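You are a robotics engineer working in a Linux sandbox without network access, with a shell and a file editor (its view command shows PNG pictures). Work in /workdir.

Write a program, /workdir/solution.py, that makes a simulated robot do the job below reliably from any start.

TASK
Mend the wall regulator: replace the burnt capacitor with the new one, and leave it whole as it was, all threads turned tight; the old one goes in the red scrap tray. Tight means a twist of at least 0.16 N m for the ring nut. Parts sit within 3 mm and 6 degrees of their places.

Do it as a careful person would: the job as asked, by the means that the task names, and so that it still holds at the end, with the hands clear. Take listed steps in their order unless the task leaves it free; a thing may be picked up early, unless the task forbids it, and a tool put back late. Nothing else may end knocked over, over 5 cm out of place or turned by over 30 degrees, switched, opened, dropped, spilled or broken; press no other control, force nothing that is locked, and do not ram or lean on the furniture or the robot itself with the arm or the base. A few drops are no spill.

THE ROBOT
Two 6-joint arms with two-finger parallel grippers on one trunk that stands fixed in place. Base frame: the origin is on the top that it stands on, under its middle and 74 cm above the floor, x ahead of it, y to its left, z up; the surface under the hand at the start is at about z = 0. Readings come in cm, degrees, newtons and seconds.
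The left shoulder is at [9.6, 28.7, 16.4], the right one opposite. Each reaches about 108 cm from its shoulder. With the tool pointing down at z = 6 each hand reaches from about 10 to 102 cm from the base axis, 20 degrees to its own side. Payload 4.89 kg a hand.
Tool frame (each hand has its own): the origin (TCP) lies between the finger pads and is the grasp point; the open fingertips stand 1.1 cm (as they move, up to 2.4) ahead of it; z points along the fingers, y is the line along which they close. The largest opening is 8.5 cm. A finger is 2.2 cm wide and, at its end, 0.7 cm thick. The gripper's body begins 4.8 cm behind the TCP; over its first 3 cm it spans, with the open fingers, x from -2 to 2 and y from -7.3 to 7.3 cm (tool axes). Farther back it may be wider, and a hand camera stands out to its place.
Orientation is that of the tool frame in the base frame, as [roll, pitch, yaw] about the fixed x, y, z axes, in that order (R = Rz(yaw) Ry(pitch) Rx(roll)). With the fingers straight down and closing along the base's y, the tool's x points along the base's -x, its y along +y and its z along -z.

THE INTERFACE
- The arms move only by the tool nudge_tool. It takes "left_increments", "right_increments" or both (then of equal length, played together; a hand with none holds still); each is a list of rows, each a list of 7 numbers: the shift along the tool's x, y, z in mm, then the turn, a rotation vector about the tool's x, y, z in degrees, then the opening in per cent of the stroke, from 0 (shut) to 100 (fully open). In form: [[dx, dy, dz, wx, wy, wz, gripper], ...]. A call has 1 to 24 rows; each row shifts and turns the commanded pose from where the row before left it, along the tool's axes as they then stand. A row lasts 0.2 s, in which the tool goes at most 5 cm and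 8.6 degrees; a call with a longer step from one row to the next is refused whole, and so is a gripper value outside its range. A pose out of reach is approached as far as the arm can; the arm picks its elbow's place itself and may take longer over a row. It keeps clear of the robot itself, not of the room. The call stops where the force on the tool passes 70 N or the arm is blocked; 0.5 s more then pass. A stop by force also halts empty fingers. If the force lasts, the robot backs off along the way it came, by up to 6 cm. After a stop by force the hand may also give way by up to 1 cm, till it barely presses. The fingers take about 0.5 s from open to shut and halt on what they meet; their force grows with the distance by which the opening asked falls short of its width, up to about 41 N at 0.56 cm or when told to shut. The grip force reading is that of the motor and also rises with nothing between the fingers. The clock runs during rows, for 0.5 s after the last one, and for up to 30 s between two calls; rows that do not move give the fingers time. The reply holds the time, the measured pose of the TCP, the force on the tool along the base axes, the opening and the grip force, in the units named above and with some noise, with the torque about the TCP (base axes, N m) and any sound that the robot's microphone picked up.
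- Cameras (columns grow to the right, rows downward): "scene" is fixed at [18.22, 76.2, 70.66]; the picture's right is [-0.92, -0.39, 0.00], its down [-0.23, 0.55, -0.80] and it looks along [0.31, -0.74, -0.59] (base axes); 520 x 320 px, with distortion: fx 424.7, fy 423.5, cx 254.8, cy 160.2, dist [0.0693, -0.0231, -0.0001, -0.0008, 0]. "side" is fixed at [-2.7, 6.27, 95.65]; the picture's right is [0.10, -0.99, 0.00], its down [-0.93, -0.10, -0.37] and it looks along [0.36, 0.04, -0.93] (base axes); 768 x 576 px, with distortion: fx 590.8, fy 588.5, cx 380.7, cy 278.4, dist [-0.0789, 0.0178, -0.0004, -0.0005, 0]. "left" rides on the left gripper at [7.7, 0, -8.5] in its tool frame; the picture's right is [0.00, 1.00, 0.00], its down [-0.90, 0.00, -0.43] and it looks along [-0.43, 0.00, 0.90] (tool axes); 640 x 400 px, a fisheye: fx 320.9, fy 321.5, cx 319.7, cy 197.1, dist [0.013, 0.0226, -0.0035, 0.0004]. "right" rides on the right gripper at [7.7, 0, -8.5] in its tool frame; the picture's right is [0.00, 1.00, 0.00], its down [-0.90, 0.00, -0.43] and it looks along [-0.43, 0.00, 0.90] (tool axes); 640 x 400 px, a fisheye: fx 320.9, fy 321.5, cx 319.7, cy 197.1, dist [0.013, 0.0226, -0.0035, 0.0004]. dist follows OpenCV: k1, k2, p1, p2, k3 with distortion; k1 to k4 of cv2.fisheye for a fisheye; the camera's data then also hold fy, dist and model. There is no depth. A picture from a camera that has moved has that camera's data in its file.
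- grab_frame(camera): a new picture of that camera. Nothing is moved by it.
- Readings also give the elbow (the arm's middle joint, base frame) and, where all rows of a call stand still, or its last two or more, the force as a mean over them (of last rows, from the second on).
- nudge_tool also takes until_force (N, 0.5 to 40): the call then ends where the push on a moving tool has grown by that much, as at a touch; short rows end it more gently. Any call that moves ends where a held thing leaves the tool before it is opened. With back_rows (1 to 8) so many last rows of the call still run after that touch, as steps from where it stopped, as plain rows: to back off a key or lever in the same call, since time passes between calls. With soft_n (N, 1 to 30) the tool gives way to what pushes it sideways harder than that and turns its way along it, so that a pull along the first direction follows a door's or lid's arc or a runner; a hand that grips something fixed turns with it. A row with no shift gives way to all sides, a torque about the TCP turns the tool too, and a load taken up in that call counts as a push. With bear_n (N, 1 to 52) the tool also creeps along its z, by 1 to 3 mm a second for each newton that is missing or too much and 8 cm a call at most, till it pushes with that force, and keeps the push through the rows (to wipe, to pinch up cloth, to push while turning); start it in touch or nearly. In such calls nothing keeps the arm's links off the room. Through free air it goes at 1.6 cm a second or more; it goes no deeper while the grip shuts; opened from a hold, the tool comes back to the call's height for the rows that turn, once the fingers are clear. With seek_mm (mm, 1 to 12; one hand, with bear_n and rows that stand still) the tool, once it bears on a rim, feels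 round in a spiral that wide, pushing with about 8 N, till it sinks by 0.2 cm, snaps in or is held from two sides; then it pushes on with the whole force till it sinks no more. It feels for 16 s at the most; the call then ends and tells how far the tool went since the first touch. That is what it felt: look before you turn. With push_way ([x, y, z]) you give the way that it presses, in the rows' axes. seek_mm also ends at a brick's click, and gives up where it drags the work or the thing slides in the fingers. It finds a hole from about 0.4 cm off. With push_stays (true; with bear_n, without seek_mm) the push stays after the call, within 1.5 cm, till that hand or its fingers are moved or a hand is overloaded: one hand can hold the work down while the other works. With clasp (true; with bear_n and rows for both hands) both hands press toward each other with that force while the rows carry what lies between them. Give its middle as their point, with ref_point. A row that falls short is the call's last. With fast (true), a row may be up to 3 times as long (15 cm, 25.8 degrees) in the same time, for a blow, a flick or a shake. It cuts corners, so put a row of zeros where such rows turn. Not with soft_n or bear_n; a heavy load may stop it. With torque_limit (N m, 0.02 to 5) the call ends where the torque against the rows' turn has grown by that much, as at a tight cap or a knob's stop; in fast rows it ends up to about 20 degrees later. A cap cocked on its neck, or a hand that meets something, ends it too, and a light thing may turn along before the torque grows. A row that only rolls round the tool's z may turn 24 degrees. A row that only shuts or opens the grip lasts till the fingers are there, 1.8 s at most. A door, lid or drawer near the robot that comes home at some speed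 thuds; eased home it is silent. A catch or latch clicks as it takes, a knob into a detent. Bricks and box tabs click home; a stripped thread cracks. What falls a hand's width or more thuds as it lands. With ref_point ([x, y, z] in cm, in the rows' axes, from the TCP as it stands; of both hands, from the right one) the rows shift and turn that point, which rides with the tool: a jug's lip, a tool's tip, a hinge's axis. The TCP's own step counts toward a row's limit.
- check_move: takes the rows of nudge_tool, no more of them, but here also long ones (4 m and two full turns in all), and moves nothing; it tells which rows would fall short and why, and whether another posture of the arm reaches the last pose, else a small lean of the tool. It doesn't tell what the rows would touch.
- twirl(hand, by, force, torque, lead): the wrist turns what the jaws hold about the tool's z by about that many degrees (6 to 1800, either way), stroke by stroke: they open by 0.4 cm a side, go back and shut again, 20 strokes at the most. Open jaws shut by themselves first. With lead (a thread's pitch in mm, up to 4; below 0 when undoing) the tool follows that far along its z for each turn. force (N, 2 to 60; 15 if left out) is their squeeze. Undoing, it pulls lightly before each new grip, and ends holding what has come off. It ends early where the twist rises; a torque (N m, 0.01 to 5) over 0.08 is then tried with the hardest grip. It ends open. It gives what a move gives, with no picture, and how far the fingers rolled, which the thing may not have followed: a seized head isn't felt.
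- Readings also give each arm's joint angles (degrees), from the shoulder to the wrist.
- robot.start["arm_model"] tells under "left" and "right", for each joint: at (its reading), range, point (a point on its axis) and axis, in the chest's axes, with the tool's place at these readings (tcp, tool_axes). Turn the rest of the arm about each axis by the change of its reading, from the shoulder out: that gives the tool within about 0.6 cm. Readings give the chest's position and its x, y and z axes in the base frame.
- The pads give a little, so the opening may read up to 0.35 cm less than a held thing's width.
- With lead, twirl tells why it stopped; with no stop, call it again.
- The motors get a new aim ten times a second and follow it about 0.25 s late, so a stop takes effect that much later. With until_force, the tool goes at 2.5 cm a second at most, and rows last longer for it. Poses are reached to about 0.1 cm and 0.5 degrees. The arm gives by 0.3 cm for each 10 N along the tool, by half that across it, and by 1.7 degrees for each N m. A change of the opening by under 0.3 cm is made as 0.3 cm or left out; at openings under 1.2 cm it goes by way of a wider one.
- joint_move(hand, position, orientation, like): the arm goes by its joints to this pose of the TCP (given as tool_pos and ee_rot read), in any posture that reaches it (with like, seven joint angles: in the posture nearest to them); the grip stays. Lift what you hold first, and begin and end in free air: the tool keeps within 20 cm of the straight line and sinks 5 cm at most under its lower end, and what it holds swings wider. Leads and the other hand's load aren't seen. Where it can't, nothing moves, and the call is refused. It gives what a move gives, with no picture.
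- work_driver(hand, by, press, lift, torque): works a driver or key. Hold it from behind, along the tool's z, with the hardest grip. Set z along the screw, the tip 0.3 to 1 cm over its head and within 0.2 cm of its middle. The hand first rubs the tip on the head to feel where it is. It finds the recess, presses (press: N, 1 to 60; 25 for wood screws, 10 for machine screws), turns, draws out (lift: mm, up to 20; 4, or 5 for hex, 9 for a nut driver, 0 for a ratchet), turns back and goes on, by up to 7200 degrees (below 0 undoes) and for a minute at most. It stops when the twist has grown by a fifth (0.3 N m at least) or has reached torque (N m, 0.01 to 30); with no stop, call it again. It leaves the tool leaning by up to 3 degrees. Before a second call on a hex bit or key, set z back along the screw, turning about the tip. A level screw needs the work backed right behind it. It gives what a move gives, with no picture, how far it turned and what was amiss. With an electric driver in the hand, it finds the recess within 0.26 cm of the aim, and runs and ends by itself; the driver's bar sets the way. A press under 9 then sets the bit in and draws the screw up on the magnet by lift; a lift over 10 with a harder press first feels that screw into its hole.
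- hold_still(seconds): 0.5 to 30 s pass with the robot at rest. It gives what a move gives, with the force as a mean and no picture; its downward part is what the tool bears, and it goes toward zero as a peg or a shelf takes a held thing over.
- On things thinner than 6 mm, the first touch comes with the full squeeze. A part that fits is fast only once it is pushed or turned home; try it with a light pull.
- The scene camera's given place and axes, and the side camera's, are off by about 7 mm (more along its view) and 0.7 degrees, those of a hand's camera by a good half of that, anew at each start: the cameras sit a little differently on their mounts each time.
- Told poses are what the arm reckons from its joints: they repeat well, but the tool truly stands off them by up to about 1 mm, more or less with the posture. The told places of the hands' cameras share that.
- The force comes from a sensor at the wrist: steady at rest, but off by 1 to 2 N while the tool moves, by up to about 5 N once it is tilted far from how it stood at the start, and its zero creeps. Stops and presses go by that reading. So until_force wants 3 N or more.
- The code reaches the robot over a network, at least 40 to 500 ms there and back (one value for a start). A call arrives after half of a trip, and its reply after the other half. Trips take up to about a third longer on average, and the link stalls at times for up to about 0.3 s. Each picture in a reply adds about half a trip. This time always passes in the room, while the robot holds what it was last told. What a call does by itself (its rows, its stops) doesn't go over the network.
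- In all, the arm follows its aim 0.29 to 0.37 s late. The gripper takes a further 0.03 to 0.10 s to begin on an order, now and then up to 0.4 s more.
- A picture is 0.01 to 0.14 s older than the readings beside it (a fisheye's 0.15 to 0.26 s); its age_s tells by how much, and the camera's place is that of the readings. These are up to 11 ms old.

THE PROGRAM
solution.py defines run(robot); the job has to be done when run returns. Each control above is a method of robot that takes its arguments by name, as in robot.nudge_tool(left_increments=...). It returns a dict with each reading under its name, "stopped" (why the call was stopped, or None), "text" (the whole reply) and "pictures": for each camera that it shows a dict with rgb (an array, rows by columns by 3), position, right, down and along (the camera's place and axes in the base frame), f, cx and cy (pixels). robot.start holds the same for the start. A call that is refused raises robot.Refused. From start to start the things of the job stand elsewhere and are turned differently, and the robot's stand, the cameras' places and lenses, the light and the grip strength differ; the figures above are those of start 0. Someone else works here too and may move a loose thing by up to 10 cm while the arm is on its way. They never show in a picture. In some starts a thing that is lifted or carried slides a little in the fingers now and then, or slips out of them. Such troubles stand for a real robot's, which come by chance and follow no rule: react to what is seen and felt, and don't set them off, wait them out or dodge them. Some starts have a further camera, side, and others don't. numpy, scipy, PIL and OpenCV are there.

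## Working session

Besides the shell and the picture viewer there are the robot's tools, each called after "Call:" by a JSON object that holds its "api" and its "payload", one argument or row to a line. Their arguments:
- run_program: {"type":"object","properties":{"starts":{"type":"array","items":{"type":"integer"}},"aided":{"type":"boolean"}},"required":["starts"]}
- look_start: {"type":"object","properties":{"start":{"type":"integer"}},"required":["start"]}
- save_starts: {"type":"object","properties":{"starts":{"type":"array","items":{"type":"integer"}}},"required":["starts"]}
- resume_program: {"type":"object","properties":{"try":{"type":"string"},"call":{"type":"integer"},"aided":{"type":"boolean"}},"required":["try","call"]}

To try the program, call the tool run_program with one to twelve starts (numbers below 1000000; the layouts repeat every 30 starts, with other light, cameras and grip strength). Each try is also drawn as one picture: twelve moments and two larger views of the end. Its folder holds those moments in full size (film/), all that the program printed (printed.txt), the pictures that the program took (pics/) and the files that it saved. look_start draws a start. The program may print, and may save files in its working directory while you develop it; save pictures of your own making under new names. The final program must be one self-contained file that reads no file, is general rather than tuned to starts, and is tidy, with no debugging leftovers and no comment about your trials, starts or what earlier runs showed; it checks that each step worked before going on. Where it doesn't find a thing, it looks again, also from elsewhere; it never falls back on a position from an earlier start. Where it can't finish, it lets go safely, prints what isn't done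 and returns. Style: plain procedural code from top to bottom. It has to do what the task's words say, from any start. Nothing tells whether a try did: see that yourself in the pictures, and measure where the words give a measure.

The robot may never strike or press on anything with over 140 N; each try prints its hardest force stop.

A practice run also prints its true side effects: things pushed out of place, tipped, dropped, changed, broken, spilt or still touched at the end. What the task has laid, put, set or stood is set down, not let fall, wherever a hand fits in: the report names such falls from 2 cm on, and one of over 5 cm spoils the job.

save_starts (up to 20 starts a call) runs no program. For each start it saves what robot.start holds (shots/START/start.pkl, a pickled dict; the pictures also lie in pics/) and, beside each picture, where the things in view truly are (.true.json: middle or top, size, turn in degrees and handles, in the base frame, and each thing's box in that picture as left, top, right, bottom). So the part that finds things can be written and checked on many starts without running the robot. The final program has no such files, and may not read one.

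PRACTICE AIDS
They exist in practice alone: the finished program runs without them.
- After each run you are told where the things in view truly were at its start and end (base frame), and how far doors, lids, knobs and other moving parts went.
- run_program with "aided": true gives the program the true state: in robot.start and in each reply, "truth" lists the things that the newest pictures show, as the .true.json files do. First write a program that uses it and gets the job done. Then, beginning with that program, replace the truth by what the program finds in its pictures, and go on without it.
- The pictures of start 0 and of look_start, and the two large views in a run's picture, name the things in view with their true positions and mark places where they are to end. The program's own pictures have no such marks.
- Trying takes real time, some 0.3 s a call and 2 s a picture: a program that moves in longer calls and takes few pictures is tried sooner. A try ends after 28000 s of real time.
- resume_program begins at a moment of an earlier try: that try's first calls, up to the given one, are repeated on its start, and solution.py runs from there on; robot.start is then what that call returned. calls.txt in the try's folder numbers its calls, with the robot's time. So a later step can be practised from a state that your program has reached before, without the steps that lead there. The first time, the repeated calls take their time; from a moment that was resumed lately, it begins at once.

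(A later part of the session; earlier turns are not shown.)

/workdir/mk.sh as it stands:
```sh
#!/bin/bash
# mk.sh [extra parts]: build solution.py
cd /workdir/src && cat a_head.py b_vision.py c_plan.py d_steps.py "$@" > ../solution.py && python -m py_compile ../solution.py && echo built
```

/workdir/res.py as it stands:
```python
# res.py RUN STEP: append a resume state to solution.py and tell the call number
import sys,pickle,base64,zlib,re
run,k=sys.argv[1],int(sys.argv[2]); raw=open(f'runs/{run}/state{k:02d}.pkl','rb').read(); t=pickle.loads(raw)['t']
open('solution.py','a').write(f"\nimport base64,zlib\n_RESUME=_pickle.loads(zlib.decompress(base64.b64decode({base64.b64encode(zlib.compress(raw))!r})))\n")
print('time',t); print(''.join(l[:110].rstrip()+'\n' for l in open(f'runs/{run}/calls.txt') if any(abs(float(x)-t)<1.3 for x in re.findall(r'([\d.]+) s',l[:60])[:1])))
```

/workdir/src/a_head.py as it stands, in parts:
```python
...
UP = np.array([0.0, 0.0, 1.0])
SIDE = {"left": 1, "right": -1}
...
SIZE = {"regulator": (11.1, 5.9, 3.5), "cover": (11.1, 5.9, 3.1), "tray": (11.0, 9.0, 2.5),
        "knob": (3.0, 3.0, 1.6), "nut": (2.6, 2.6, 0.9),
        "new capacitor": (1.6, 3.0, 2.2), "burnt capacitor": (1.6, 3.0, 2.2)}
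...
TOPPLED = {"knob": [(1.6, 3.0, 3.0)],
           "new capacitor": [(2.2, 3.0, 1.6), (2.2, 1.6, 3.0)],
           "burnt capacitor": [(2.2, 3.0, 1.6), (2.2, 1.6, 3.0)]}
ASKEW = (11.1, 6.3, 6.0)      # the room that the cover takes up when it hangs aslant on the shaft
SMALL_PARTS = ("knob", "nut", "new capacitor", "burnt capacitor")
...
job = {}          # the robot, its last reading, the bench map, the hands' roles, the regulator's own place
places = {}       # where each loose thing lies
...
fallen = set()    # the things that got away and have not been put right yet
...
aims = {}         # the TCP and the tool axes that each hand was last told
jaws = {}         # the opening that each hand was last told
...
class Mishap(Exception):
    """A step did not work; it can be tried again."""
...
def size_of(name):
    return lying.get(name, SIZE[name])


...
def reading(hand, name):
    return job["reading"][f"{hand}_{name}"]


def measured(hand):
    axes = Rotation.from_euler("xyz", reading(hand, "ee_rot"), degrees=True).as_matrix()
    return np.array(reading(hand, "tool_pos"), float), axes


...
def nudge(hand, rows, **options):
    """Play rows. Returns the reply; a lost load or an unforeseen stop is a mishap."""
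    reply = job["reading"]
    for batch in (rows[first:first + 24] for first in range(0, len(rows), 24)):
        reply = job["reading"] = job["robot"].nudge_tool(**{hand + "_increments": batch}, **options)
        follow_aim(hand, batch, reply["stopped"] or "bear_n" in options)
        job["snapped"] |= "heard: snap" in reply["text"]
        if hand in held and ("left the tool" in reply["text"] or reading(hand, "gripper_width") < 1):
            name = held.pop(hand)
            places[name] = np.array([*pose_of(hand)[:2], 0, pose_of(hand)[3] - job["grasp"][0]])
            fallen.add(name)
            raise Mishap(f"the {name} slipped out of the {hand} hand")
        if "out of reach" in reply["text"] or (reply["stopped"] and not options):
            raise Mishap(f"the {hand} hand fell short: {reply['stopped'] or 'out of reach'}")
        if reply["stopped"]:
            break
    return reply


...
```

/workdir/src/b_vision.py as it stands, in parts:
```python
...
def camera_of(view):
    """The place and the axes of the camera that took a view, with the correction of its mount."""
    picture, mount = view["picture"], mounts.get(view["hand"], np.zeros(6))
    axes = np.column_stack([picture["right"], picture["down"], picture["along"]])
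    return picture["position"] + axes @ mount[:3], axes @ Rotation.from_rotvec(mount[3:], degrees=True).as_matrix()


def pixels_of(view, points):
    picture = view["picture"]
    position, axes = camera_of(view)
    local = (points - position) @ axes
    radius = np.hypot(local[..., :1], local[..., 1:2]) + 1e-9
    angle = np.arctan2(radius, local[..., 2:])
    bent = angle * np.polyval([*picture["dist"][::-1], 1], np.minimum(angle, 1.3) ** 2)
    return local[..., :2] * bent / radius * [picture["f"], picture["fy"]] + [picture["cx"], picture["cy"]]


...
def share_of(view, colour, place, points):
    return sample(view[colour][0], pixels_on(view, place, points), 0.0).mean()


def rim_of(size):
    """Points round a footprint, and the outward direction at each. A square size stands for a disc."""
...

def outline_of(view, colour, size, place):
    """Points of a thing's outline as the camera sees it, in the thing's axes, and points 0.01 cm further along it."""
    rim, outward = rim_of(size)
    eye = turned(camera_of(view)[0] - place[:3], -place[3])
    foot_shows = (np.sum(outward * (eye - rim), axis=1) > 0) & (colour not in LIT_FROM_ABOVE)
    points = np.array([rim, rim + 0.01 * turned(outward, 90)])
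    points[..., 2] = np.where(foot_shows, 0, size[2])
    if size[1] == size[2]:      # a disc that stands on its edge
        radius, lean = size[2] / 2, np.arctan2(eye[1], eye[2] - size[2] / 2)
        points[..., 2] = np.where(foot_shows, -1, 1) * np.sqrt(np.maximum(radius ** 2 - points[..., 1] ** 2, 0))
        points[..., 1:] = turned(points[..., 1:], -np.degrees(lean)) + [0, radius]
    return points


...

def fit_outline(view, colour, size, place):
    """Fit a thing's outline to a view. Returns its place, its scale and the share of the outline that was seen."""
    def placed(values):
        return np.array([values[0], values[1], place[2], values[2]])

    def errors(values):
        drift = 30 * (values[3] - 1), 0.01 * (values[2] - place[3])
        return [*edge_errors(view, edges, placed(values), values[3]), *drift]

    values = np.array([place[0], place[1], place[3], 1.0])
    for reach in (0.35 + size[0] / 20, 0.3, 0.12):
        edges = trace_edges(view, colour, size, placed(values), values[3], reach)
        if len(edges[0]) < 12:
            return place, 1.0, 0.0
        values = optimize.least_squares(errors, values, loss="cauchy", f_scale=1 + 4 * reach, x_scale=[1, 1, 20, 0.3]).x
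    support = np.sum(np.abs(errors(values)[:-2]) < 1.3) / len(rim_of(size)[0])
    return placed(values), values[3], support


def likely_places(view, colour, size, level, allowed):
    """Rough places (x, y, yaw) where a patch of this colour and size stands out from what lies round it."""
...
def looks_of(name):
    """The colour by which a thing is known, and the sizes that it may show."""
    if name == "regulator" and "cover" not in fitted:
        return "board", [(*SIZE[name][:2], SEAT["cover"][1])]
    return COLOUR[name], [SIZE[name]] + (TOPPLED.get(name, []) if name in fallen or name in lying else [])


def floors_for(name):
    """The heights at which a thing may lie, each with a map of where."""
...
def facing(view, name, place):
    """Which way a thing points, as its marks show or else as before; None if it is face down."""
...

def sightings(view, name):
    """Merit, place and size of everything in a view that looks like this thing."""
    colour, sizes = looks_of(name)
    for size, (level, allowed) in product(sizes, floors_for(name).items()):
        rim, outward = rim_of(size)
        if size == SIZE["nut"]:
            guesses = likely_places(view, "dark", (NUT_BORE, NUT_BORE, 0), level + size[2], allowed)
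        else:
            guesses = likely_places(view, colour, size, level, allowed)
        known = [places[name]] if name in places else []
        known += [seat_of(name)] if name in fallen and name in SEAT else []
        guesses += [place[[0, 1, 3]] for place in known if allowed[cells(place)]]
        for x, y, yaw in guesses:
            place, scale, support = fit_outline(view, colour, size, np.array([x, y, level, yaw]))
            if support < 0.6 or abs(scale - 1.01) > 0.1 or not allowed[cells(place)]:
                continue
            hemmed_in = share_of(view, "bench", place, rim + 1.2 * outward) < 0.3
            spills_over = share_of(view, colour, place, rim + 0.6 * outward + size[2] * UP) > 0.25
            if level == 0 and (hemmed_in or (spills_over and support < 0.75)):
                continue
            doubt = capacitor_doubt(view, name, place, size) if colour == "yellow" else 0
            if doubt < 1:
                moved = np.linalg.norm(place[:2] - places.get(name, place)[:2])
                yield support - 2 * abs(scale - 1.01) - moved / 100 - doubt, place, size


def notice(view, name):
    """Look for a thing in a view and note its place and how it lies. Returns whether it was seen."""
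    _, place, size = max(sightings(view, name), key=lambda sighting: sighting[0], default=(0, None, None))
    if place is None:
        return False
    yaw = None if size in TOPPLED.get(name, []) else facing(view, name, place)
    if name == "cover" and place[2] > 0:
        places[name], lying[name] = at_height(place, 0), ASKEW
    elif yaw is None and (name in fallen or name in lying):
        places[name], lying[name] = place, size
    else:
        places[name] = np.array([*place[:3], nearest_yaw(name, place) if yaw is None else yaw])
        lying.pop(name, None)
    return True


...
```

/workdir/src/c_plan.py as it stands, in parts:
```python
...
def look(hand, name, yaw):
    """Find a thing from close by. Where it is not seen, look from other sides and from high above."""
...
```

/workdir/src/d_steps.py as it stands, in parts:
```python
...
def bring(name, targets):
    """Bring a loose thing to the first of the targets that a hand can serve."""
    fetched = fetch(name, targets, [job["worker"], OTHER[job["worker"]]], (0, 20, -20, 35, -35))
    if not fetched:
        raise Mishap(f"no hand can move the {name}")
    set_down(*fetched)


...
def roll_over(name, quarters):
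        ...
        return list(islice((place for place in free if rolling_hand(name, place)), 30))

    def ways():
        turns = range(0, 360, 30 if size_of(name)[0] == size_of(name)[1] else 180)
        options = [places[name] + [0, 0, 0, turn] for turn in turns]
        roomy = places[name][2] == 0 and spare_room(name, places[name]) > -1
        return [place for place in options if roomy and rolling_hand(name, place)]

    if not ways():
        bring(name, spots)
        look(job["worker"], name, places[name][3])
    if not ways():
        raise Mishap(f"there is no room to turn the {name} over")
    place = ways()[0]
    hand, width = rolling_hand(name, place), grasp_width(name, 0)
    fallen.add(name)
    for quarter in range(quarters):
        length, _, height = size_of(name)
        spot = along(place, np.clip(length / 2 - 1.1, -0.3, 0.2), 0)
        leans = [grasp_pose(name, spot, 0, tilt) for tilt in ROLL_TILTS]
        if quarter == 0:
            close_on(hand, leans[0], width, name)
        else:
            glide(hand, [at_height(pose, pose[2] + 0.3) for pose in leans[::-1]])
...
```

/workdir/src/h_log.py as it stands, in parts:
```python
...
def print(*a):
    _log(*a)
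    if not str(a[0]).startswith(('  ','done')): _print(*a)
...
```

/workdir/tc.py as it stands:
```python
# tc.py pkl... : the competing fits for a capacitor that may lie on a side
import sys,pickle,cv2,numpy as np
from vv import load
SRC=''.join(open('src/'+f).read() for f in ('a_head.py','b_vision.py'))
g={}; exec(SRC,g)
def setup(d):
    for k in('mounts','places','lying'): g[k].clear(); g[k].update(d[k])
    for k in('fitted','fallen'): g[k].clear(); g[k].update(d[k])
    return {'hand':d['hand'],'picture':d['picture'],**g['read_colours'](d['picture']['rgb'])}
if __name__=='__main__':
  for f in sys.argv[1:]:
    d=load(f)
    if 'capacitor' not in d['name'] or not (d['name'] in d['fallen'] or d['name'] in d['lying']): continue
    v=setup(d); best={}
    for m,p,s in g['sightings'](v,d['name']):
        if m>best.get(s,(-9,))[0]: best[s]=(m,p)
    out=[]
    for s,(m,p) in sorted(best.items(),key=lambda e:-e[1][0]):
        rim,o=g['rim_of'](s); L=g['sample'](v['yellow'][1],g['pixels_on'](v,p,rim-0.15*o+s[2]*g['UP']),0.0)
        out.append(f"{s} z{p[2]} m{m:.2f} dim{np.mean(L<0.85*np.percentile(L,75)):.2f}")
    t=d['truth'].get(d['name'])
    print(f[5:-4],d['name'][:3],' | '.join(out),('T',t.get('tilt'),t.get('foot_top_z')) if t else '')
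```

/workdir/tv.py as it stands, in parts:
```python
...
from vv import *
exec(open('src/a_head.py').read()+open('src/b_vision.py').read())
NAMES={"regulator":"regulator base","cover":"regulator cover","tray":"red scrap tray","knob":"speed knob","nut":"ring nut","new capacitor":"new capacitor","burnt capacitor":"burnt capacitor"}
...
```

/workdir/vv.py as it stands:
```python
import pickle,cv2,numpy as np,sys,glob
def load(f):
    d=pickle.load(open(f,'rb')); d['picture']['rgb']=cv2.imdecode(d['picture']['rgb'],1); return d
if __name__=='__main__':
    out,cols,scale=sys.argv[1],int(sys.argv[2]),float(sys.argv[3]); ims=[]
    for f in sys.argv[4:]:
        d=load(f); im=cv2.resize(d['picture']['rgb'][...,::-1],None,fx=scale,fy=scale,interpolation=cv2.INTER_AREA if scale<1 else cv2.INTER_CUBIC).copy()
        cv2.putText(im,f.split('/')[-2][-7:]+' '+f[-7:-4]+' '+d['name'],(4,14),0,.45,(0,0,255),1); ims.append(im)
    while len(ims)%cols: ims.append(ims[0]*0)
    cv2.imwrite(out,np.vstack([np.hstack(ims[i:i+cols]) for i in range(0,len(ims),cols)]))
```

View /workdir/v/t.png

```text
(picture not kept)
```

```bash
cd /workdir && cat > te.py <<'E'
# te.py : the nut on its rim
from tc import *
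import glob
g['TOPPLED']['nut']=[(0.9,2.6,2.6)]
ims=[]
for f in sorted(glob.glob('runs/053_start139/view*.pkl'))[21:45]:
    d=load(f); v=setup(d); g['places']['nut']=np.array([23.1,13.7,0,0.]); g['fallen'].add('nut')
    S=sorted(g['sightings'](v,'nut'),key=lambda s:-s[0])
    p,sc,su=g['fit_outline'](v,'pale',(0.9,2.6,2.6),np.array([21.8,13.5,0,-20.]))
    print(f[-7:-4],d['hand'][0],round(d['picture']['position'][2]),'direct',p.round(2),round(sc,2),round(su,2),'|',[(round(m,2),p.round(1).tolist(),s[0]) for m,p,s in S[:3]])
    c=g['pixels_of'](v,np.array([21.8,13.5,1.3])).astype(int); half=45
    im=np.stack([v['pale'][0],1-v['bench'][0],v['dark'][0]],-1); im=(255*im).astype(np.uint8)
    im=cv2.copyMakeBorder(im,200,200,200,200,cv2.BORDER_CONSTANT)[c[1]+200-half:c[1]+200+half,c[0]+200-half:c[0]+200+half]
    im=cv2.resize(im,(240,240),interpolation=cv2.INTER_CUBIC); cv2.putText(im,f[-7:-4],(3,16),0,.55,(255,255,255),2)
    for q in g['pixels_on'](v,p,g['outline_of'](v,'pale',(0.9,2.6,2.6),p)[0],sc): cv2.circle(im,tuple(((q-c+half+.5)*240/90).astype(int)),1,(255,0,255),-1)
    ims.append(im)
cv2.imwrite('v/t.png',np.vstack([np.hstack(ims[i:i+6]) for i in range(0,len(ims),6)])[...,::-1])
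E
python te.py 2>&1 | sed 's/np.float64//g'
```

```text
022 r 19 direct [ 21.8   13.36   0.   -20.34] 0.98 0.81 | []
023 r 28 direct [ 21.85  13.35   0.   -20.83] 0.82 0.97 | [((0.68), [35.1, 20.8, 0.0, 163.6], 0.9), ((0.44), [33.5, 19.0, 3.5, 163.8], 0.9)]
024 l 46 direct [ 21.85  13.4    0.   -22.41] 0.8 1.0 | [((0.57), [26.6, 13.3, 3.5, 62.8], 0.9), ((0.41), [22.2, -19.4, 0.4, 85.0], 0.9), ((0.26), [29.1, -19.2, 0.4, 104.8], 0.9)]
025 r 46 direct [ 22.25  13.26   0.   -29.06] 0.61 0.89 | [((0.66), [42.4, 14.6, 0.0, 112.9], 0.9), ((0.55), [22.0, 12.8, 0.0, 160.5], 0.9), ((0.42), [30.2, 20.4, 3.5, 137.6], 0.9)]
026 r 28 direct [ 21.85  13.36   0.   -20.82] 0.69 0.83 | [((0.32), [22.1, -19.6, 0.4, 67.1], 0.9)]
027 r 28 direct [ 21.8   13.13   0.   -18.65] 0.84 1.0 | []
028 r 28 direct [ 21.8   13.26   0.   -18.7 ] 0.86 1.0 | [((0.6), [35.1, 20.8, 0.0, 162.7], 0.9)]
029 l 46 direct [21.84 13.3   0.   -7.05] 0.72 0.97 | [((0.55), [26.6, 13.3, 3.5, 63.6], 0.9), ((0.41), [22.2, -19.4, 0.4, 73.2], 0.9), ((0.25), [29.1, -19.1, 0.4, 87.8], 0.9)]
030 r 46 direct [ 22.26  13.32   0.   -26.16] 0.7 0.89 | [((0.66), [42.4, 14.6, 0.0, 114.1], 0.9), ((0.64), [22.2, 13.7, 0.0, -28.8], 2.6), ((0.52), [28.9, 14.6, 3.5, -99.4], 2.6)]
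031 r 19 direct [ 21.88  13.54   0.   -18.85] 0.82 0.86 | []
032 r 28 direct [ 21.92  13.47   0.   -17.36] 0.77 0.78 | [((0.47), [29.2, 14.0, 3.5, 16.0], 2.6), ((0.21), [22.7, -19.1, 0.4, 94.2], 0.9)]
033 r 19 direct [ 21.92  13.57   0.   -19.17] 0.82 0.81 | [((0.52), [29.0, 20.9, 3.5, 151.1], 0.9)]
034 r 19 direct [ 21.93  13.56   0.   -20.43] 0.82 0.81 | []
035 r 29 direct [ 21.84  13.35   0.   -18.48] 0.86 0.89 | []
036 l 46 direct [ 21.69  12.93   0.   -18.18] 0.79 1.0 | [((0.55), [26.6, 13.3, 3.5, 64.1], 0.9), ((0.39), [29.2, -19.2, 0.4, 112.1], 0.9), ((0.36), [22.3, -19.3, 0.4, 86.6], 0.9)]
037 r 46 direct [ 22.18  13.19   0.   -23.37] 0.81 0.94 | [((0.51), [30.2, 20.4, 3.5, 137.0], 0.9), ((0.23), [28.7, -8.9, 0.4, 92.0], 0.9)]
038 r 28 direct [ 21.94  13.64   0.   -25.17] 0.95 0.69 | [((0.53), [21.9, 13.6, 0.0, 156.0], 0.9), ((0.45), [34.0, 19.6, 3.5, 156.1], 0.9), ((0.26), [24.9, -16.5, 0.4, 0.4], 2.6)]
039 r 19 direct [ 21.8  13.5   0.  -20. ] 1.0 0.0 | []
040 r 28 direct [ 22.14  13.34   0.   -27.67] 0.78 0.81 | []
041 r 28 direct [ 22.32  13.85   0.   -34.01] 0.99 0.83 | [((0.82), [22.3, 13.8, 0.0, 146.0], 0.9), ((0.56), [30.2, 18.5, 3.5, 117.0], 0.9)]
042 l 46 direct [ 21.95  13.75   0.   -14.99] 0.99 0.58 | [((0.54), [26.6, 13.3, 3.5, 64.0], 0.9)]
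043 r 46 direct [ 22.24  13.36   0.   -30.76] 0.61 0.94 | [((0.75), [42.4, 14.6, 0.0, 113.0], 0.9), ((0.62), [22.2, 13.7, 0.0, -29.1], 2.6), ((0.53), [22.1, 12.9, 0.0, 164.9], 0.9)]
044 r 28 direct [ 21.8  13.5   0.  -20. ] 1.0 0.0 | []
Traceback (most recent call last):
  File "/workdir/te.py", line 14, in <module>
    im=cv2.resize(im,(240,240),interpolation=cv2.INTER_CUBIC); cv2.putText(im,f[-7:-4],(3,16),0,.55,(255,255,255),2)
cv2.error: OpenCV(4.12.0) /io/opencv/modules/imgproc/src/resize.cpp:4208: error: (-215:Assertion failed) !ssize.empty() in function 'resize'
```

View /workdir/v/t.png

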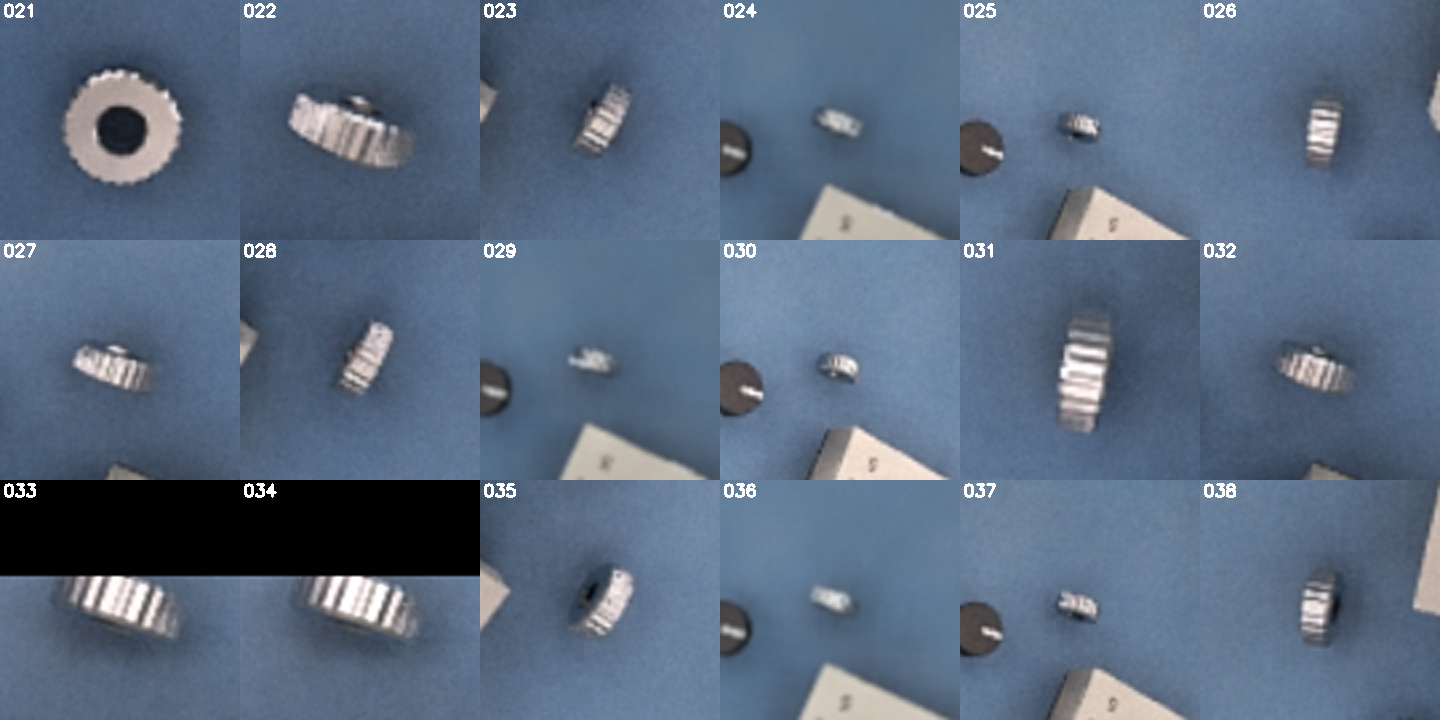

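```bash
cd /workdir && sed -i 's/\[21:45\]/[21:39]/' te.py && python te.py >/dev/null 2>&1; echo ok
```

```text
ok
```

View /workdir/v/t.png

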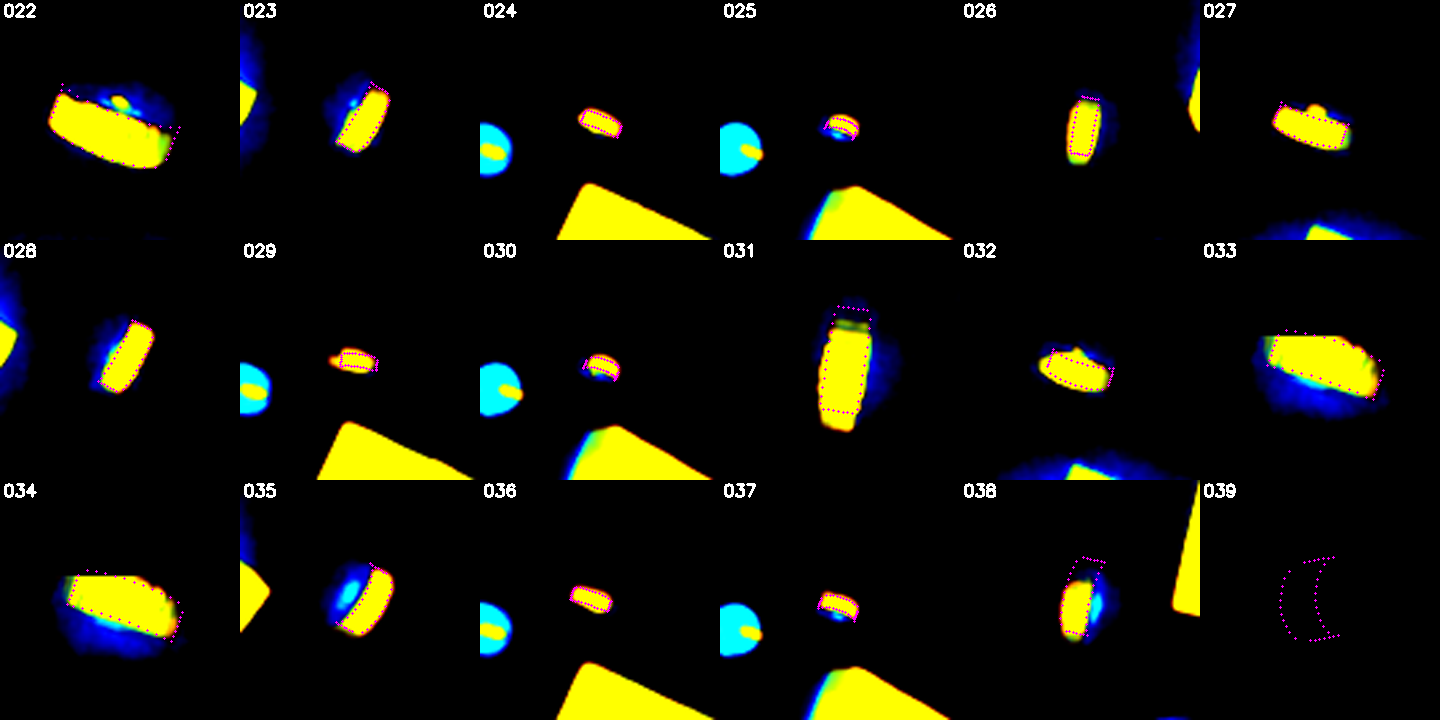

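```bash
cd /workdir && python - <<'E'
p='src/a_head.py'; s=open(p).read()
s=s.replace('''ASKEW = (11.1, 6.3, 6.0)''','''NUT_ON_RIM = (0.9, 2.6, 2.6)
ASKEW = (11.1, 6.3, 6.0)''')
s=s.replace('reading(hand, "gripper_width") < 1):','reading(hand, "gripper_width") < 0.4):')
open(p,'w').write(s)
p='src/b_vision.py'; s=open(p).read()
s=s.replace('''def sightings(view, name):
    """Merit, place and size of everything in a view that looks like this thing."""
    colour, sizes = looks_of(name)
''','''def nuts_on_rim(view):
    """Merit, place and size of each lone pale streak on the bench: of a nut on its rim no more shows."""
    rim, outward = rim_of(NUT_ON_RIM)
    for x, y, yaw in likely_places(view, "pale", (0.9, 2.4, 2.2), 0, floors_for("nut")[0]):
        place = np.array([x, y, 0, yaw])
        streak = share_of(view, "pale", place, 0.6 * rim + 2.2 * UP)
        alone = share_of(view, "bench", place, rim + 0.9 * outward + 2.2 * UP)
        if min(streak, alone) > 0.7:
            yield streak * alone - 0.2, place, NUT_ON_RIM


def sightings(view, name):
    """Merit, place and size of everything in a view that looks like this thing."""
    if name == "nut" and (name in fallen or name in lying):
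        yield from nuts_on_rim(view)
    colour, sizes = looks_of(name)
''')
s=s.replace('''    yaw = None if size in TOPPLED.get(name, []) else facing(view, name, place)
''','''    yaw = facing(view, name, place) if size[:2] == SIZE[name][:2] else None
''')
open(p,'w').write(s)
p='src/d_steps.py'; s=open(p).read()
old='''    if not ways():
        bring(name, spots)
        look(job["worker"], name, places[name][3])
    if not ways():
'''
new='''    if not ways():
        size = size_of(name)
        bring(name, spots)
        look(job["worker"], name, places[name][3])
        if size_of(name) != size:
            return
    if not ways():
'''
assert old in s
s=s.replace(old,new)
open(p,'w').write(s)
E
cat > te.py <<'E'
# te.py pkl... : the nut, taken for fallen
from tc import *
for f in sys.argv[1:]:
    d=load(f)
    if d['name']!='nut': continue
    v=setup(d); g['fallen'].add('nut')
    S=sorted(g['sightings'](v,'nut'),key=lambda s:-s[0]); t=d['truth'].get('ring nut')
    seen=[]; out=[]
    for m,p,s in S:
        if not any(np.hypot(*(p-q)[:2])<.5 and s==r for q,r in seen): out.append(f"{m:.2f} {p.round(1).tolist()} {'RIM' if s[0]<1 else ''}"); seen.append((p,s))
    print(f[5:-4],d['hand'][0],round(d['picture']['position'][2]),' | '.join(out[:3]),('T',t['centre']) if t else '')
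E
python te.py $(ls runs/053_start139/view*.pkl | head -50); echo; python te.py $(ls runs/0[345]*/view*.pkl | grep -v start139) > /tmp/te.txt; wc -l /tmp/te.txt; grep RIM /tmp/te.txt
```

```text
053_start139/view021 r 19 0.98 [18.6, 12.9, 0.0, 227.7]  | 0.42 [18.0, 12.0, 0.0, 40.0] RIM 
053_start139/view022 r 19 0.79 [21.8, 13.2, 0.0, 160.0] RIM 
053_start139/view023 r 28 0.80 [21.8, 13.2, 0.0, 160.0] RIM 
053_start139/view024 l 46 0.80 [22.0, 13.5, 0.0, 160.0] RIM 
053_start139/view025 r 46 0.68 [22.0, 13.0, 0.0, 0.0] RIM 
053_start139/view026 r 28 0.72 [21.8, 13.2, 0.0, 160.0] RIM 
053_start139/view027 r 28 0.80 [21.8, 13.0, 0.0, 160.0] RIM 
053_start139/view028 r 28 0.80 [21.8, 13.2, 0.0, 160.0] RIM 
053_start139/view029 l 46 0.75 [21.8, 13.0, 0.0, 0.0] RIM 
053_start139/view030 r 46 0.74 [22.0, 13.0, 0.0, 0.0] RIM | 0.64 [22.2, 13.7, 0.0, 170.3]  | 0.52 [28.9, 14.6, 3.5, -99.4]  
053_start139/view031 r 19 0.78 [21.8, 13.2, 0.0, 160.0] RIM 
053_start139/view032 r 28 0.78 [22.0, 13.2, 0.0, 160.0] RIM | 0.47 [29.2, 14.0, 3.5, 16.0]  
053_start139/view033 r 19  
053_start139/view034 r 19  
053_start139/view035 r 29 0.80 [21.8, 13.2, 0.0, 160.0] RIM 
053_start139/view036 l 46 0.80 [21.8, 13.0, 0.0, 160.0] RIM 
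053_start139/view037 r 46 0.80 [22.0, 12.8, 0.0, 170.0] RIM 
053_start139/view038 r 28 0.62 [21.8, 13.2, 0.0, 160.0] RIM | 0.25 [24.9, -16.5, 0.4, 0.4]  
053_start139/view039 r 19  
053_start139/view040 r 28 0.79 [22.0, 13.0, 0.0, 160.0] RIM 
053_start139/view041 r 28 0.76 [22.0, 13.5, 0.0, 160.0] RIM 
053_start139/view042 l 46 0.75 [21.8, 13.2, 0.0, 160.0] RIM 
053_start139/view043 r 46 0.75 [22.0, 13.0, 0.0, 0.0] RIM 
053_start139/view044 r 28  
053_start139/view045 r 28 0.79 [22.0, 13.0, 0.0, 160.0] RIM 
053_start139/view046 r 19  
053_start139/view047 r 28 0.80 [21.8, 13.0, 0.0, 170.0] RIM 
053_start139/view048 l 46 0.78 [21.8, 13.2, 0.0, 160.0] RIM | 0.54 [28.9, -9.2, 0.4, 19.2]  
053_start139/view050 r 19  
053_start139/view051 r 28 0.80 [21.8, 12.8, 0.0, 170.0] RIM 

79 /tmp/te.txt
030_start62/view020 r 19 0.98 [37.9, 2.4, 0.0, -20.0]  | 0.46 [38.0, 1.5, 0.0, 90.0] RIM 
031_start29/view020 r 19 0.93 [35.0, -10.9, 0.0, 255.6]  | 0.42 [35.0, -10.5, 0.0, 80.0] RIM 
031_start64/view021 l 19 0.98 [33.5, 10.0, 0.0, -21.7]  | 0.52 [19.4, 2.3, 3.5, 19.4]  | 0.45 [34.2, 10.2, 0.0, 0.0] RIM 
031_start70/view026 r 19 0.98 [30.5, -5.1, 0.0, -20.2]  | 0.47 [29.8, -5.5, 0.0, 0.0] RIM 
032_start60/view016 r 19 0.91 [16.7, 16.3, 0.0, -16.2]  | 0.42 [17.8, 15.2, 0.0, 160.0] RIM ('T', [16.7, 16.3, 0.5])
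032_start60/view017 r 19 0.98 [16.7, 16.3, 0.0, -112.6]  | 0.46 [17.5, 16.0, 0.0, 0.0] RIM ('T', [16.7, 16.3, 0.5])
032_start60/view018 r 19 0.98 [16.6, 16.3, 0.0, -19.4]  | 0.42 [17.2, 15.5, 0.0, 110.0] RIM ('T', [16.7, 16.3, 0.5])
034_start60/view011 r 19 0.98 [15.5, 12.9, 0.0, 20.7]  | 0.39 [14.8, 13.0, 0.0, 130.0] RIM ('T', [15.6, 13.0, 0.5])
034_start60/view012 r 19 0.98 [15.5, 12.9, 0.0, -114.9]  | 0.46 [14.8, 12.5, 0.0, 30.0] RIM ('T', [15.6, 13.0, 0.5])
034_start60/view013 r 19 0.98 [27.6, 27.9, 0.0, 218.3]  | 0.35 [27.0, 27.0, 0.0, 40.0] RIM ('T', [27.7, 28.0, 0.5])
034_start60/view015 r 19 0.98 [26.4, 25.8, 0.0, 21.5]  | 0.45 [26.0, 26.5, 0.0, 90.0] RIM ('T', [26.5, 25.8, 0.5])
034_start60/view016 r 19 0.98 [15.4, 10.0, 0.0, -114.5]  | 0.50 [25.9, 11.4, 0.8, -110.1]  | 0.46 [14.5, 10.2, 0.0, 0.0] RIM ('T', [15.5, 10.1, 0.5])
034_start60/view021 r 19 0.98 [15.4, 10.0, 0.0, 21.9]  | 0.44 [15.8, 9.8, 0.0, 0.0] RIM ('T', [15.5, 10.1, 0.5])
036_start60/view007 r 19 0.98 [15.5, 12.9, 0.0, -155.7]  | 0.41 [14.8, 13.0, 0.0, 130.0] RIM ('T', [15.6, 13.0, 0.5])
036_start60/view008 r 19 0.98 [15.5, 12.9, 0.0, -18.7]  | 0.36 [14.5, 12.5, 0.0, 170.0] RIM ('T', [15.6, 13.0, 0.5])
036_start60/view009 r 19 0.98 [17.1, -2.0, 0.0, -21.8]  | 0.46 [16.2, -2.2, 0.0, 0.0] RIM ('T', [17.2, -1.9, 0.5])
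036_start60/view010 r 19 0.98 [17.2, -2.2, 0.0, -129.2]  | 0.44 [16.8, -3.0, 0.0, 90.0] RIM ('T', [17.2, -2.1, 0.5])
036_start60/view013 r 19 0.98 [17.2, -2.2, 0.0, 17.9]  | 0.44 [16.5, -2.5, 0.0, 0.0] RIM ('T', [17.2, -2.1, 0.5])
036_start60/view014 r 19 0.98 [24.5, 1.0, 0.0, 20.8]  | 0.43 [24.2, 0.8, 0.0, 0.0] RIM ('T', [24.6, 1.0, 0.5])
036_start60/view015 r 19 0.98 [16.9, -2.1, 0.0, 230.0]  | 0.43 [16.0, -2.2, 0.0, 0.0] RIM ('T', [17.0, -2.0, 0.5])
036_start60/view016 r 19 0.98 [17.0, -2.1, 0.0, 20.3]  | 0.34 [16.5, -3.0, 0.0, 100.0] RIM ('T', [17.0, -2.1, 0.5])
036_start60/view019 r 19 0.98 [16.9, -2.1, 0.0, -128.3]  | 0.47 [16.8, -2.0, 0.0, 90.0] RIM ('T', [17.0, -2.1, 0.5])
036_start60/view021 r 19 0.98 [19.8, 2.1, 0.0, -191.1]  | 0.40 [20.2, 1.2, 0.0, 110.0] RIM ('T', [19.9, 2.2, 0.5])
036_start60/view022 r 19 0.98 [24.5, 0.9, 0.0, -112.5]  | 0.45 [24.8, 1.2, 0.0, 90.0] RIM ('T', [24.5, 1.0, 0.5])
036_start60/view025 r 19 0.98 [24.5, 0.9, 0.0, -19.8]  | 0.46 [24.2, 0.0, 0.0, 90.0] RIM ('T', [24.5, 1.0, 0.5])
039_start92/view012 r 19 0.98 [38.0, 2.6, 0.0, 17.8]  | 0.49 [37.2, 3.0, 0.0, 0.0] RIM ('T', [38.0, 2.4, 0.5])
049_start92/view034 r 19 0.96 [36.3, 4.7, 0.0, -10.9]  | 0.46 [35.2, 4.8, 0.0, 0.0] RIM ('T', [36.3, 4.6, 0.5])
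049_start92/view035 r 19 0.98 [36.2, 4.8, 0.0, 17.9]  | 0.44 [36.5, 5.0, 0.0, 0.0] RIM ('T', [36.3, 4.6, 0.5])
049_start92/view036 r 19 0.98 [36.6, 1.1, 0.0, -17.5]  | 0.46 [36.2, 1.8, 0.0, 90.0] RIM ('T', [36.7, 1.0, 0.5])
049_start92/view039 r 19 0.98 [36.7, 1.0, 0.0, 16.8]  | 0.51 [36.5, 0.0, 0.0, 90.0] RIM ('T', [36.7, 1.0, 0.5])
050_start126/view027 r 19 0.98 [10.7, -9.3, 0.0, 220.1]  | 0.45 [11.2, -9.8, 0.0, 0.0] RIM 
050_start128/view022 r 19 0.98 [12.5, 10.1, 0.0, 21.6]  | 0.45 [12.8, 9.8, 0.0, 0.0] RIM 
050_start140/view021 r 19 0.98 [30.4, 5.6, 0.0, 211.3]  | 0.46 [30.5, 5.0, 0.0, 150.0] RIM 
050_start143/view022 r 19 0.93 [18.6, -3.4, 0.0, 20.8]  | 0.45 [18.0, -3.5, 0.0, 150.0] RIM 
050_start144/view026 r 19 0.91 [19.9, 6.9, 0.0, -20.1]  | 0.44 [19.2, 6.5, 0.0, 0.0] RIM | 0.43 [20.2, 6.2, 0.0, 160.0] RIM 
052_start129/view022 r 19 0.98 [11.0, -15.6, 0.0, 291.6]  | 0.46 [19.5, -1.1, 3.5, 24.9]  | 0.46 [11.5, -16.0, 0.0, 0.0] RIM 
052_start131/view021 r 19 0.98 [45.7, -20.0, 0.0, 250.6]  | 0.44 [45.8, -19.8, 0.0, 90.0] RIM | 0.38 [17.8, -14.0, 0.4, 24.7]  
052_start135/view022 r 19 0.98 [17.1, -0.5, 0.0, 275.7]  | 0.46 [17.0, -0.2, 0.0, 90.0] RIM 
052_start137/view023 r 19 0.95 [12.7, -12.4, 0.0, 273.8]  | 0.46 [13.2, -12.8, 0.0, 0.0] RIM | 0.40 [12.2, -12.2, 0.0, 140.0] RIM 
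053_start138/view022 r 19 0.98 [15.5, -6.6, 0.0, 22.0]  | 0.44 [15.2, -6.2, 0.0, 90.0] RIM | 0.33 [33.0, 11.4, 0.4, 3.2]  
053_start141/view021 r 19 0.98 [27.6, -18.5, 0.0, 21.5]  | 0.46 [27.2, -18.5, 0.0, 150.0] RIM | 0.41 [27.5, -19.5, 0.0, 90.0] RIM 
053_start145/view022 r 19 0.98 [19.8, 8.4, 0.0, 236.5]  | 0.47 [19.2, 8.0, 0.0, 10.0] RIM 
053_start145/view025 r 19 0.90 [18.5, 16.1, 0.0, -15.6]  | 0.52 [18.5, 14.5, 0.0, 90.0] RIM 
053_start145/view026 r 19 0.98 [18.5, 16.1, 0.0, 20.1]  | 0.48 [18.8, 15.0, 0.0, 90.0] RIM 
053_start148/view021 r 19 0.98 [24.5, -0.3, 0.0, 249.6]  | 0.43 [22.1, 14.9, 3.5, 1.5]  | 0.39 [23.8, -0.2, 0.0, 130.0] RIM 
```

```bash
cd /workdir && awk '/done: put the cover on/,/view 26 nut/' runs/053_start145/log.txt | cut -c1-190; cat > src/x_rim.py <<'E'

# ================================================================ harness: go on after the nut's slip
_tighten=tighten_nut
def tighten_nut():
    if 'x' not in _H:
        _H['x']=1
        for h in SIDE: aims[h]=measured(h); jaws[h]=reading(h,'gripper_width')
        places['nut']=np.array([23.13,13.77,0,196.]); fallen.add('nut'); raise Mishap('resumed after the slip')
    _tighten()
E
./mk.sh h_log.py x_rim.py && python res.py 053_start139 7
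```

```text
done: put the cover on
      t336 r glide<view_from<look n4 [29.59, 18.9, 10.47, 257.0, -0.0] F [-0.5, -1.1, 0.0] Tz -0.01 w 8.53 0.0  
   view 20 regulator [29.05, 16.51, 0.0, -102.82]  
      t340 r glide<rest<make_way_for n15 [46.03, -28.48, 46.14, 180.4, -0.0] F [-0.1, 0.0, -0.2] Tz 0.0 w 8.53 0.0  
      t343 l glide<travel<close_on n15 [29.74, 20.03, 10.33, 76.96, 38.0] F [0.2, 0.5, -2.7] Tz 0.01 w 7.49 0.1  
      t347 l feel_down<close_on<steady n8 [29.81, 20.06, 2.63, 77.06, 37.9] F [-0.2, 1.1, -2.3] Tz 0.03 w 7.49 0.1  
      t349 l set_jaws<pinch<close_on n1 [29.81, 20.07, 2.65, 77.06, 37.9] F [0.1, 0.9, -1.6] Tz 0.01 w 5.88 43.5  
      t350 l steady<steady_for_nut<tighten_nut n3 [29.83, 20.07, 2.64, 77.06, 38.0] F [-3.3, -0.6, 14.0] Tz -0.02 w 5.88 43.7  
      t354 r glide<view_from<look n17 [29.61, 19.01, 10.55, 257.3, -0.1] F [-1.2, -0.9, -0.8] Tz 0.0 w 8.53 0.0  
   view 21 regulator [29.08, 16.48, 0.0, -102.65]  
      t357 r glide<view_from<look n6 [20.59, 11.04, 10.54, 256.0, -0.0] F [0.2, 0.4, -0.3] Tz 0.0 w 8.53 0.0  
   view 22 nut [19.84, 8.43, 0.0, -103.9]  
      t359 r glide<travel<close_on n2 [19.86, 8.45, 10.53, 256.0, -0.0] F [0.2, 0.4, -0.4] Tz 0.0 w 4.63 0.1  
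      t363 r feel_down<close_on<take n8 [19.9, 8.48, 2.66, 256.0, -0.0] F [-0.4, -1.0, 0.4] Tz 0.0 w 4.63 0.1  
      t364 r set_jaws<pinch<close_on n1 [19.9, 8.48, 2.66, 256.0, -0.0] F [-0.5, -1.1, 0.3] Tz 0.0 w 0.0 33.4  
tighten the ring nut: the fingers did not close on the nut
      t365 r set_jaws<let_go<free_hands n1 [19.9, 8.48, 2.66, 256.0, -0.0] F [-0.2, -1.0, 0.3] Tz 0.01 w 1.61 0.1  
      t367 r glide<let_go<free_hands n4 [19.93, 8.45, 10.46, 256.0, -0.0] F [-0.5, -0.7, -0.6] Tz -0.02 w 1.61 0.1  
      t370 r glide<rest<let_go n14 [45.85, -28.56, 46.11, 180.0, -0.0] F [-0.7, -0.2, -0.6] Tz -0.02 w 1.61 0.0  
      t372 l set_jaws<let_go<free_hands n1 [29.76, 20.07, 2.32, 77.06, 38.0] F [0.3, 0.4, -1.6] Tz -0.01 w 7.49 0.0  
      t373 l glide<let_go<free_hands n5 [29.76, 20.04, 10.58, 77.16, 37.9] F [-0.1, 0.1, -2.9] Tz 0.01 w 7.49 0.0  
      t377 l glide<rest<make_way_for n15 [46.04, 28.53, 46.03, 180.2, -0.1] F [-1.0, 0.6, -0.6] Tz -0.01 w 7.49 0.1  
      t381 r glide<view_from<look n17 [29.69, 19.01, 10.58, 257.1, -0.0] F [-0.3, -0.2, 0.5] Tz -0.01 w 8.53 0.2  
   view 23 regulator [29.07, 16.51, 0.0, -102.73]  
      t385 r glide<rest<make_way_for n15 [45.99, -28.61, 46.01, 180.1, -0.0] F [-0.2, -0.2, -0.6] Tz 0.0 w 8.53 0.1  
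      t389 l glide<travel<close_on n15 [29.86, 19.98, 10.49, 77.42, 38.0] F [0.3, 0.3, -1.7] Tz -0.01 w 7.49 0.0  
      t393 l feel_down<close_on<steady n8 [29.91, 19.98, 2.77, 77.32, 37.9] F [-0.1, 0.7, -2.0] Tz 0.04 w 7.49 0.0  
      t394 l set_jaws<pinch<close_on n1 [29.92, 19.98, 2.8, 77.22, 38.0] F [0.1, 0.5, -1.9] Tz 0.01 w 5.88 43.7  
      t396 l steady<steady_for_nut<tighten_nut n3 [29.94, 19.99, 2.79, 77.22, 38.0] F [-2.7, -0.2, 10.2] Tz 0.0 w 5.88 43.4  
      t400 r glide<view_from<look n17 [29.71, 18.96, 10.51, 257.0, -0.3] F [0.0, -1.2, 0.2] Tz 0.0 w 8.53 0.1  
   view 24 regulator [29.19, 16.43, 0.0, -102.74]  
      t402 r glide<view_from<look n6 [20.59, 10.87, 10.42, 256.0, -0.0] F [0.0, -0.5, 0.1] Tz -0.02 w 8.53 0.0  
   view 25 nut [18.48, 16.09, 0.0, -103.9]  
      t405 r glide<view_from<look n5 [24.08, 17.78, 10.49, 256.0, -0.0] F [-0.2, -0.2, 0.1] Tz 0.0 w 8.53 0.1  
   view 26 nut [18.55, 16.1, 0.0, -103.9]  
built
time 329.9
160 329.9 s nudge_tool
161 330.1 s check_move
```

Call:
{"api": "resume_program", "payload": {
  "try": "053_start139",
  "call": 187,
  "aided": true
}}

```text
start 139: the program ran to its end; ended at 736 s after 145 calls; force stops 0; side effects: none; picture: runs/054_start139/film.png
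truly, at the start (base frame, cm): regulator base middle [29.6, 17.4, 2.8], turned -115.0 degrees; new capacitor middle [29.7, 3.5, 1.1], turned 132.0 degrees; regulator cover middle [29.6, 17.4, 1.9], turned -115.0 degrees; ring nut middle [28.7, 15.4, 3.9], turned -115.0 degrees; speed knob middle [28.7, 15.4, 5.4], turned -115.0 degrees; red scrap tray top [25.7, -14.0, 0.4], turned 92.0 degrees; regulator leaflet middle [50.0, 5.2, 13.3], turned -94.0 degrees; scrap tray middle [25.7, -14.0, 1.3], turned 92.0 degrees
truly, at the end (base frame, cm): regulator base middle [30.5, 17.2, 2.8], turned -115.0 degrees; new capacitor middle [31.5, 19.2, 1.9], turned -115.0 degrees; regulator cover middle [30.5, 17.2, 1.9], turned -115.0 degrees; ring nut middle [29.6, 15.2, 3.9], turned -2.0 degrees; speed knob middle [29.6, 15.2, 5.4], turned -115.0 degrees; burnt capacitor middle [25.6, -14.2, 1.5], turned 92.0 degrees; red scrap tray top [25.7, -14.0, 0.4], turned 92.0 degrees; regulator leaflet middle [50.0, 5.2, 13.3], turned -94.0 degrees
tighten the ring nut: resumed after the slip
real seconds 861 cpu 10
```

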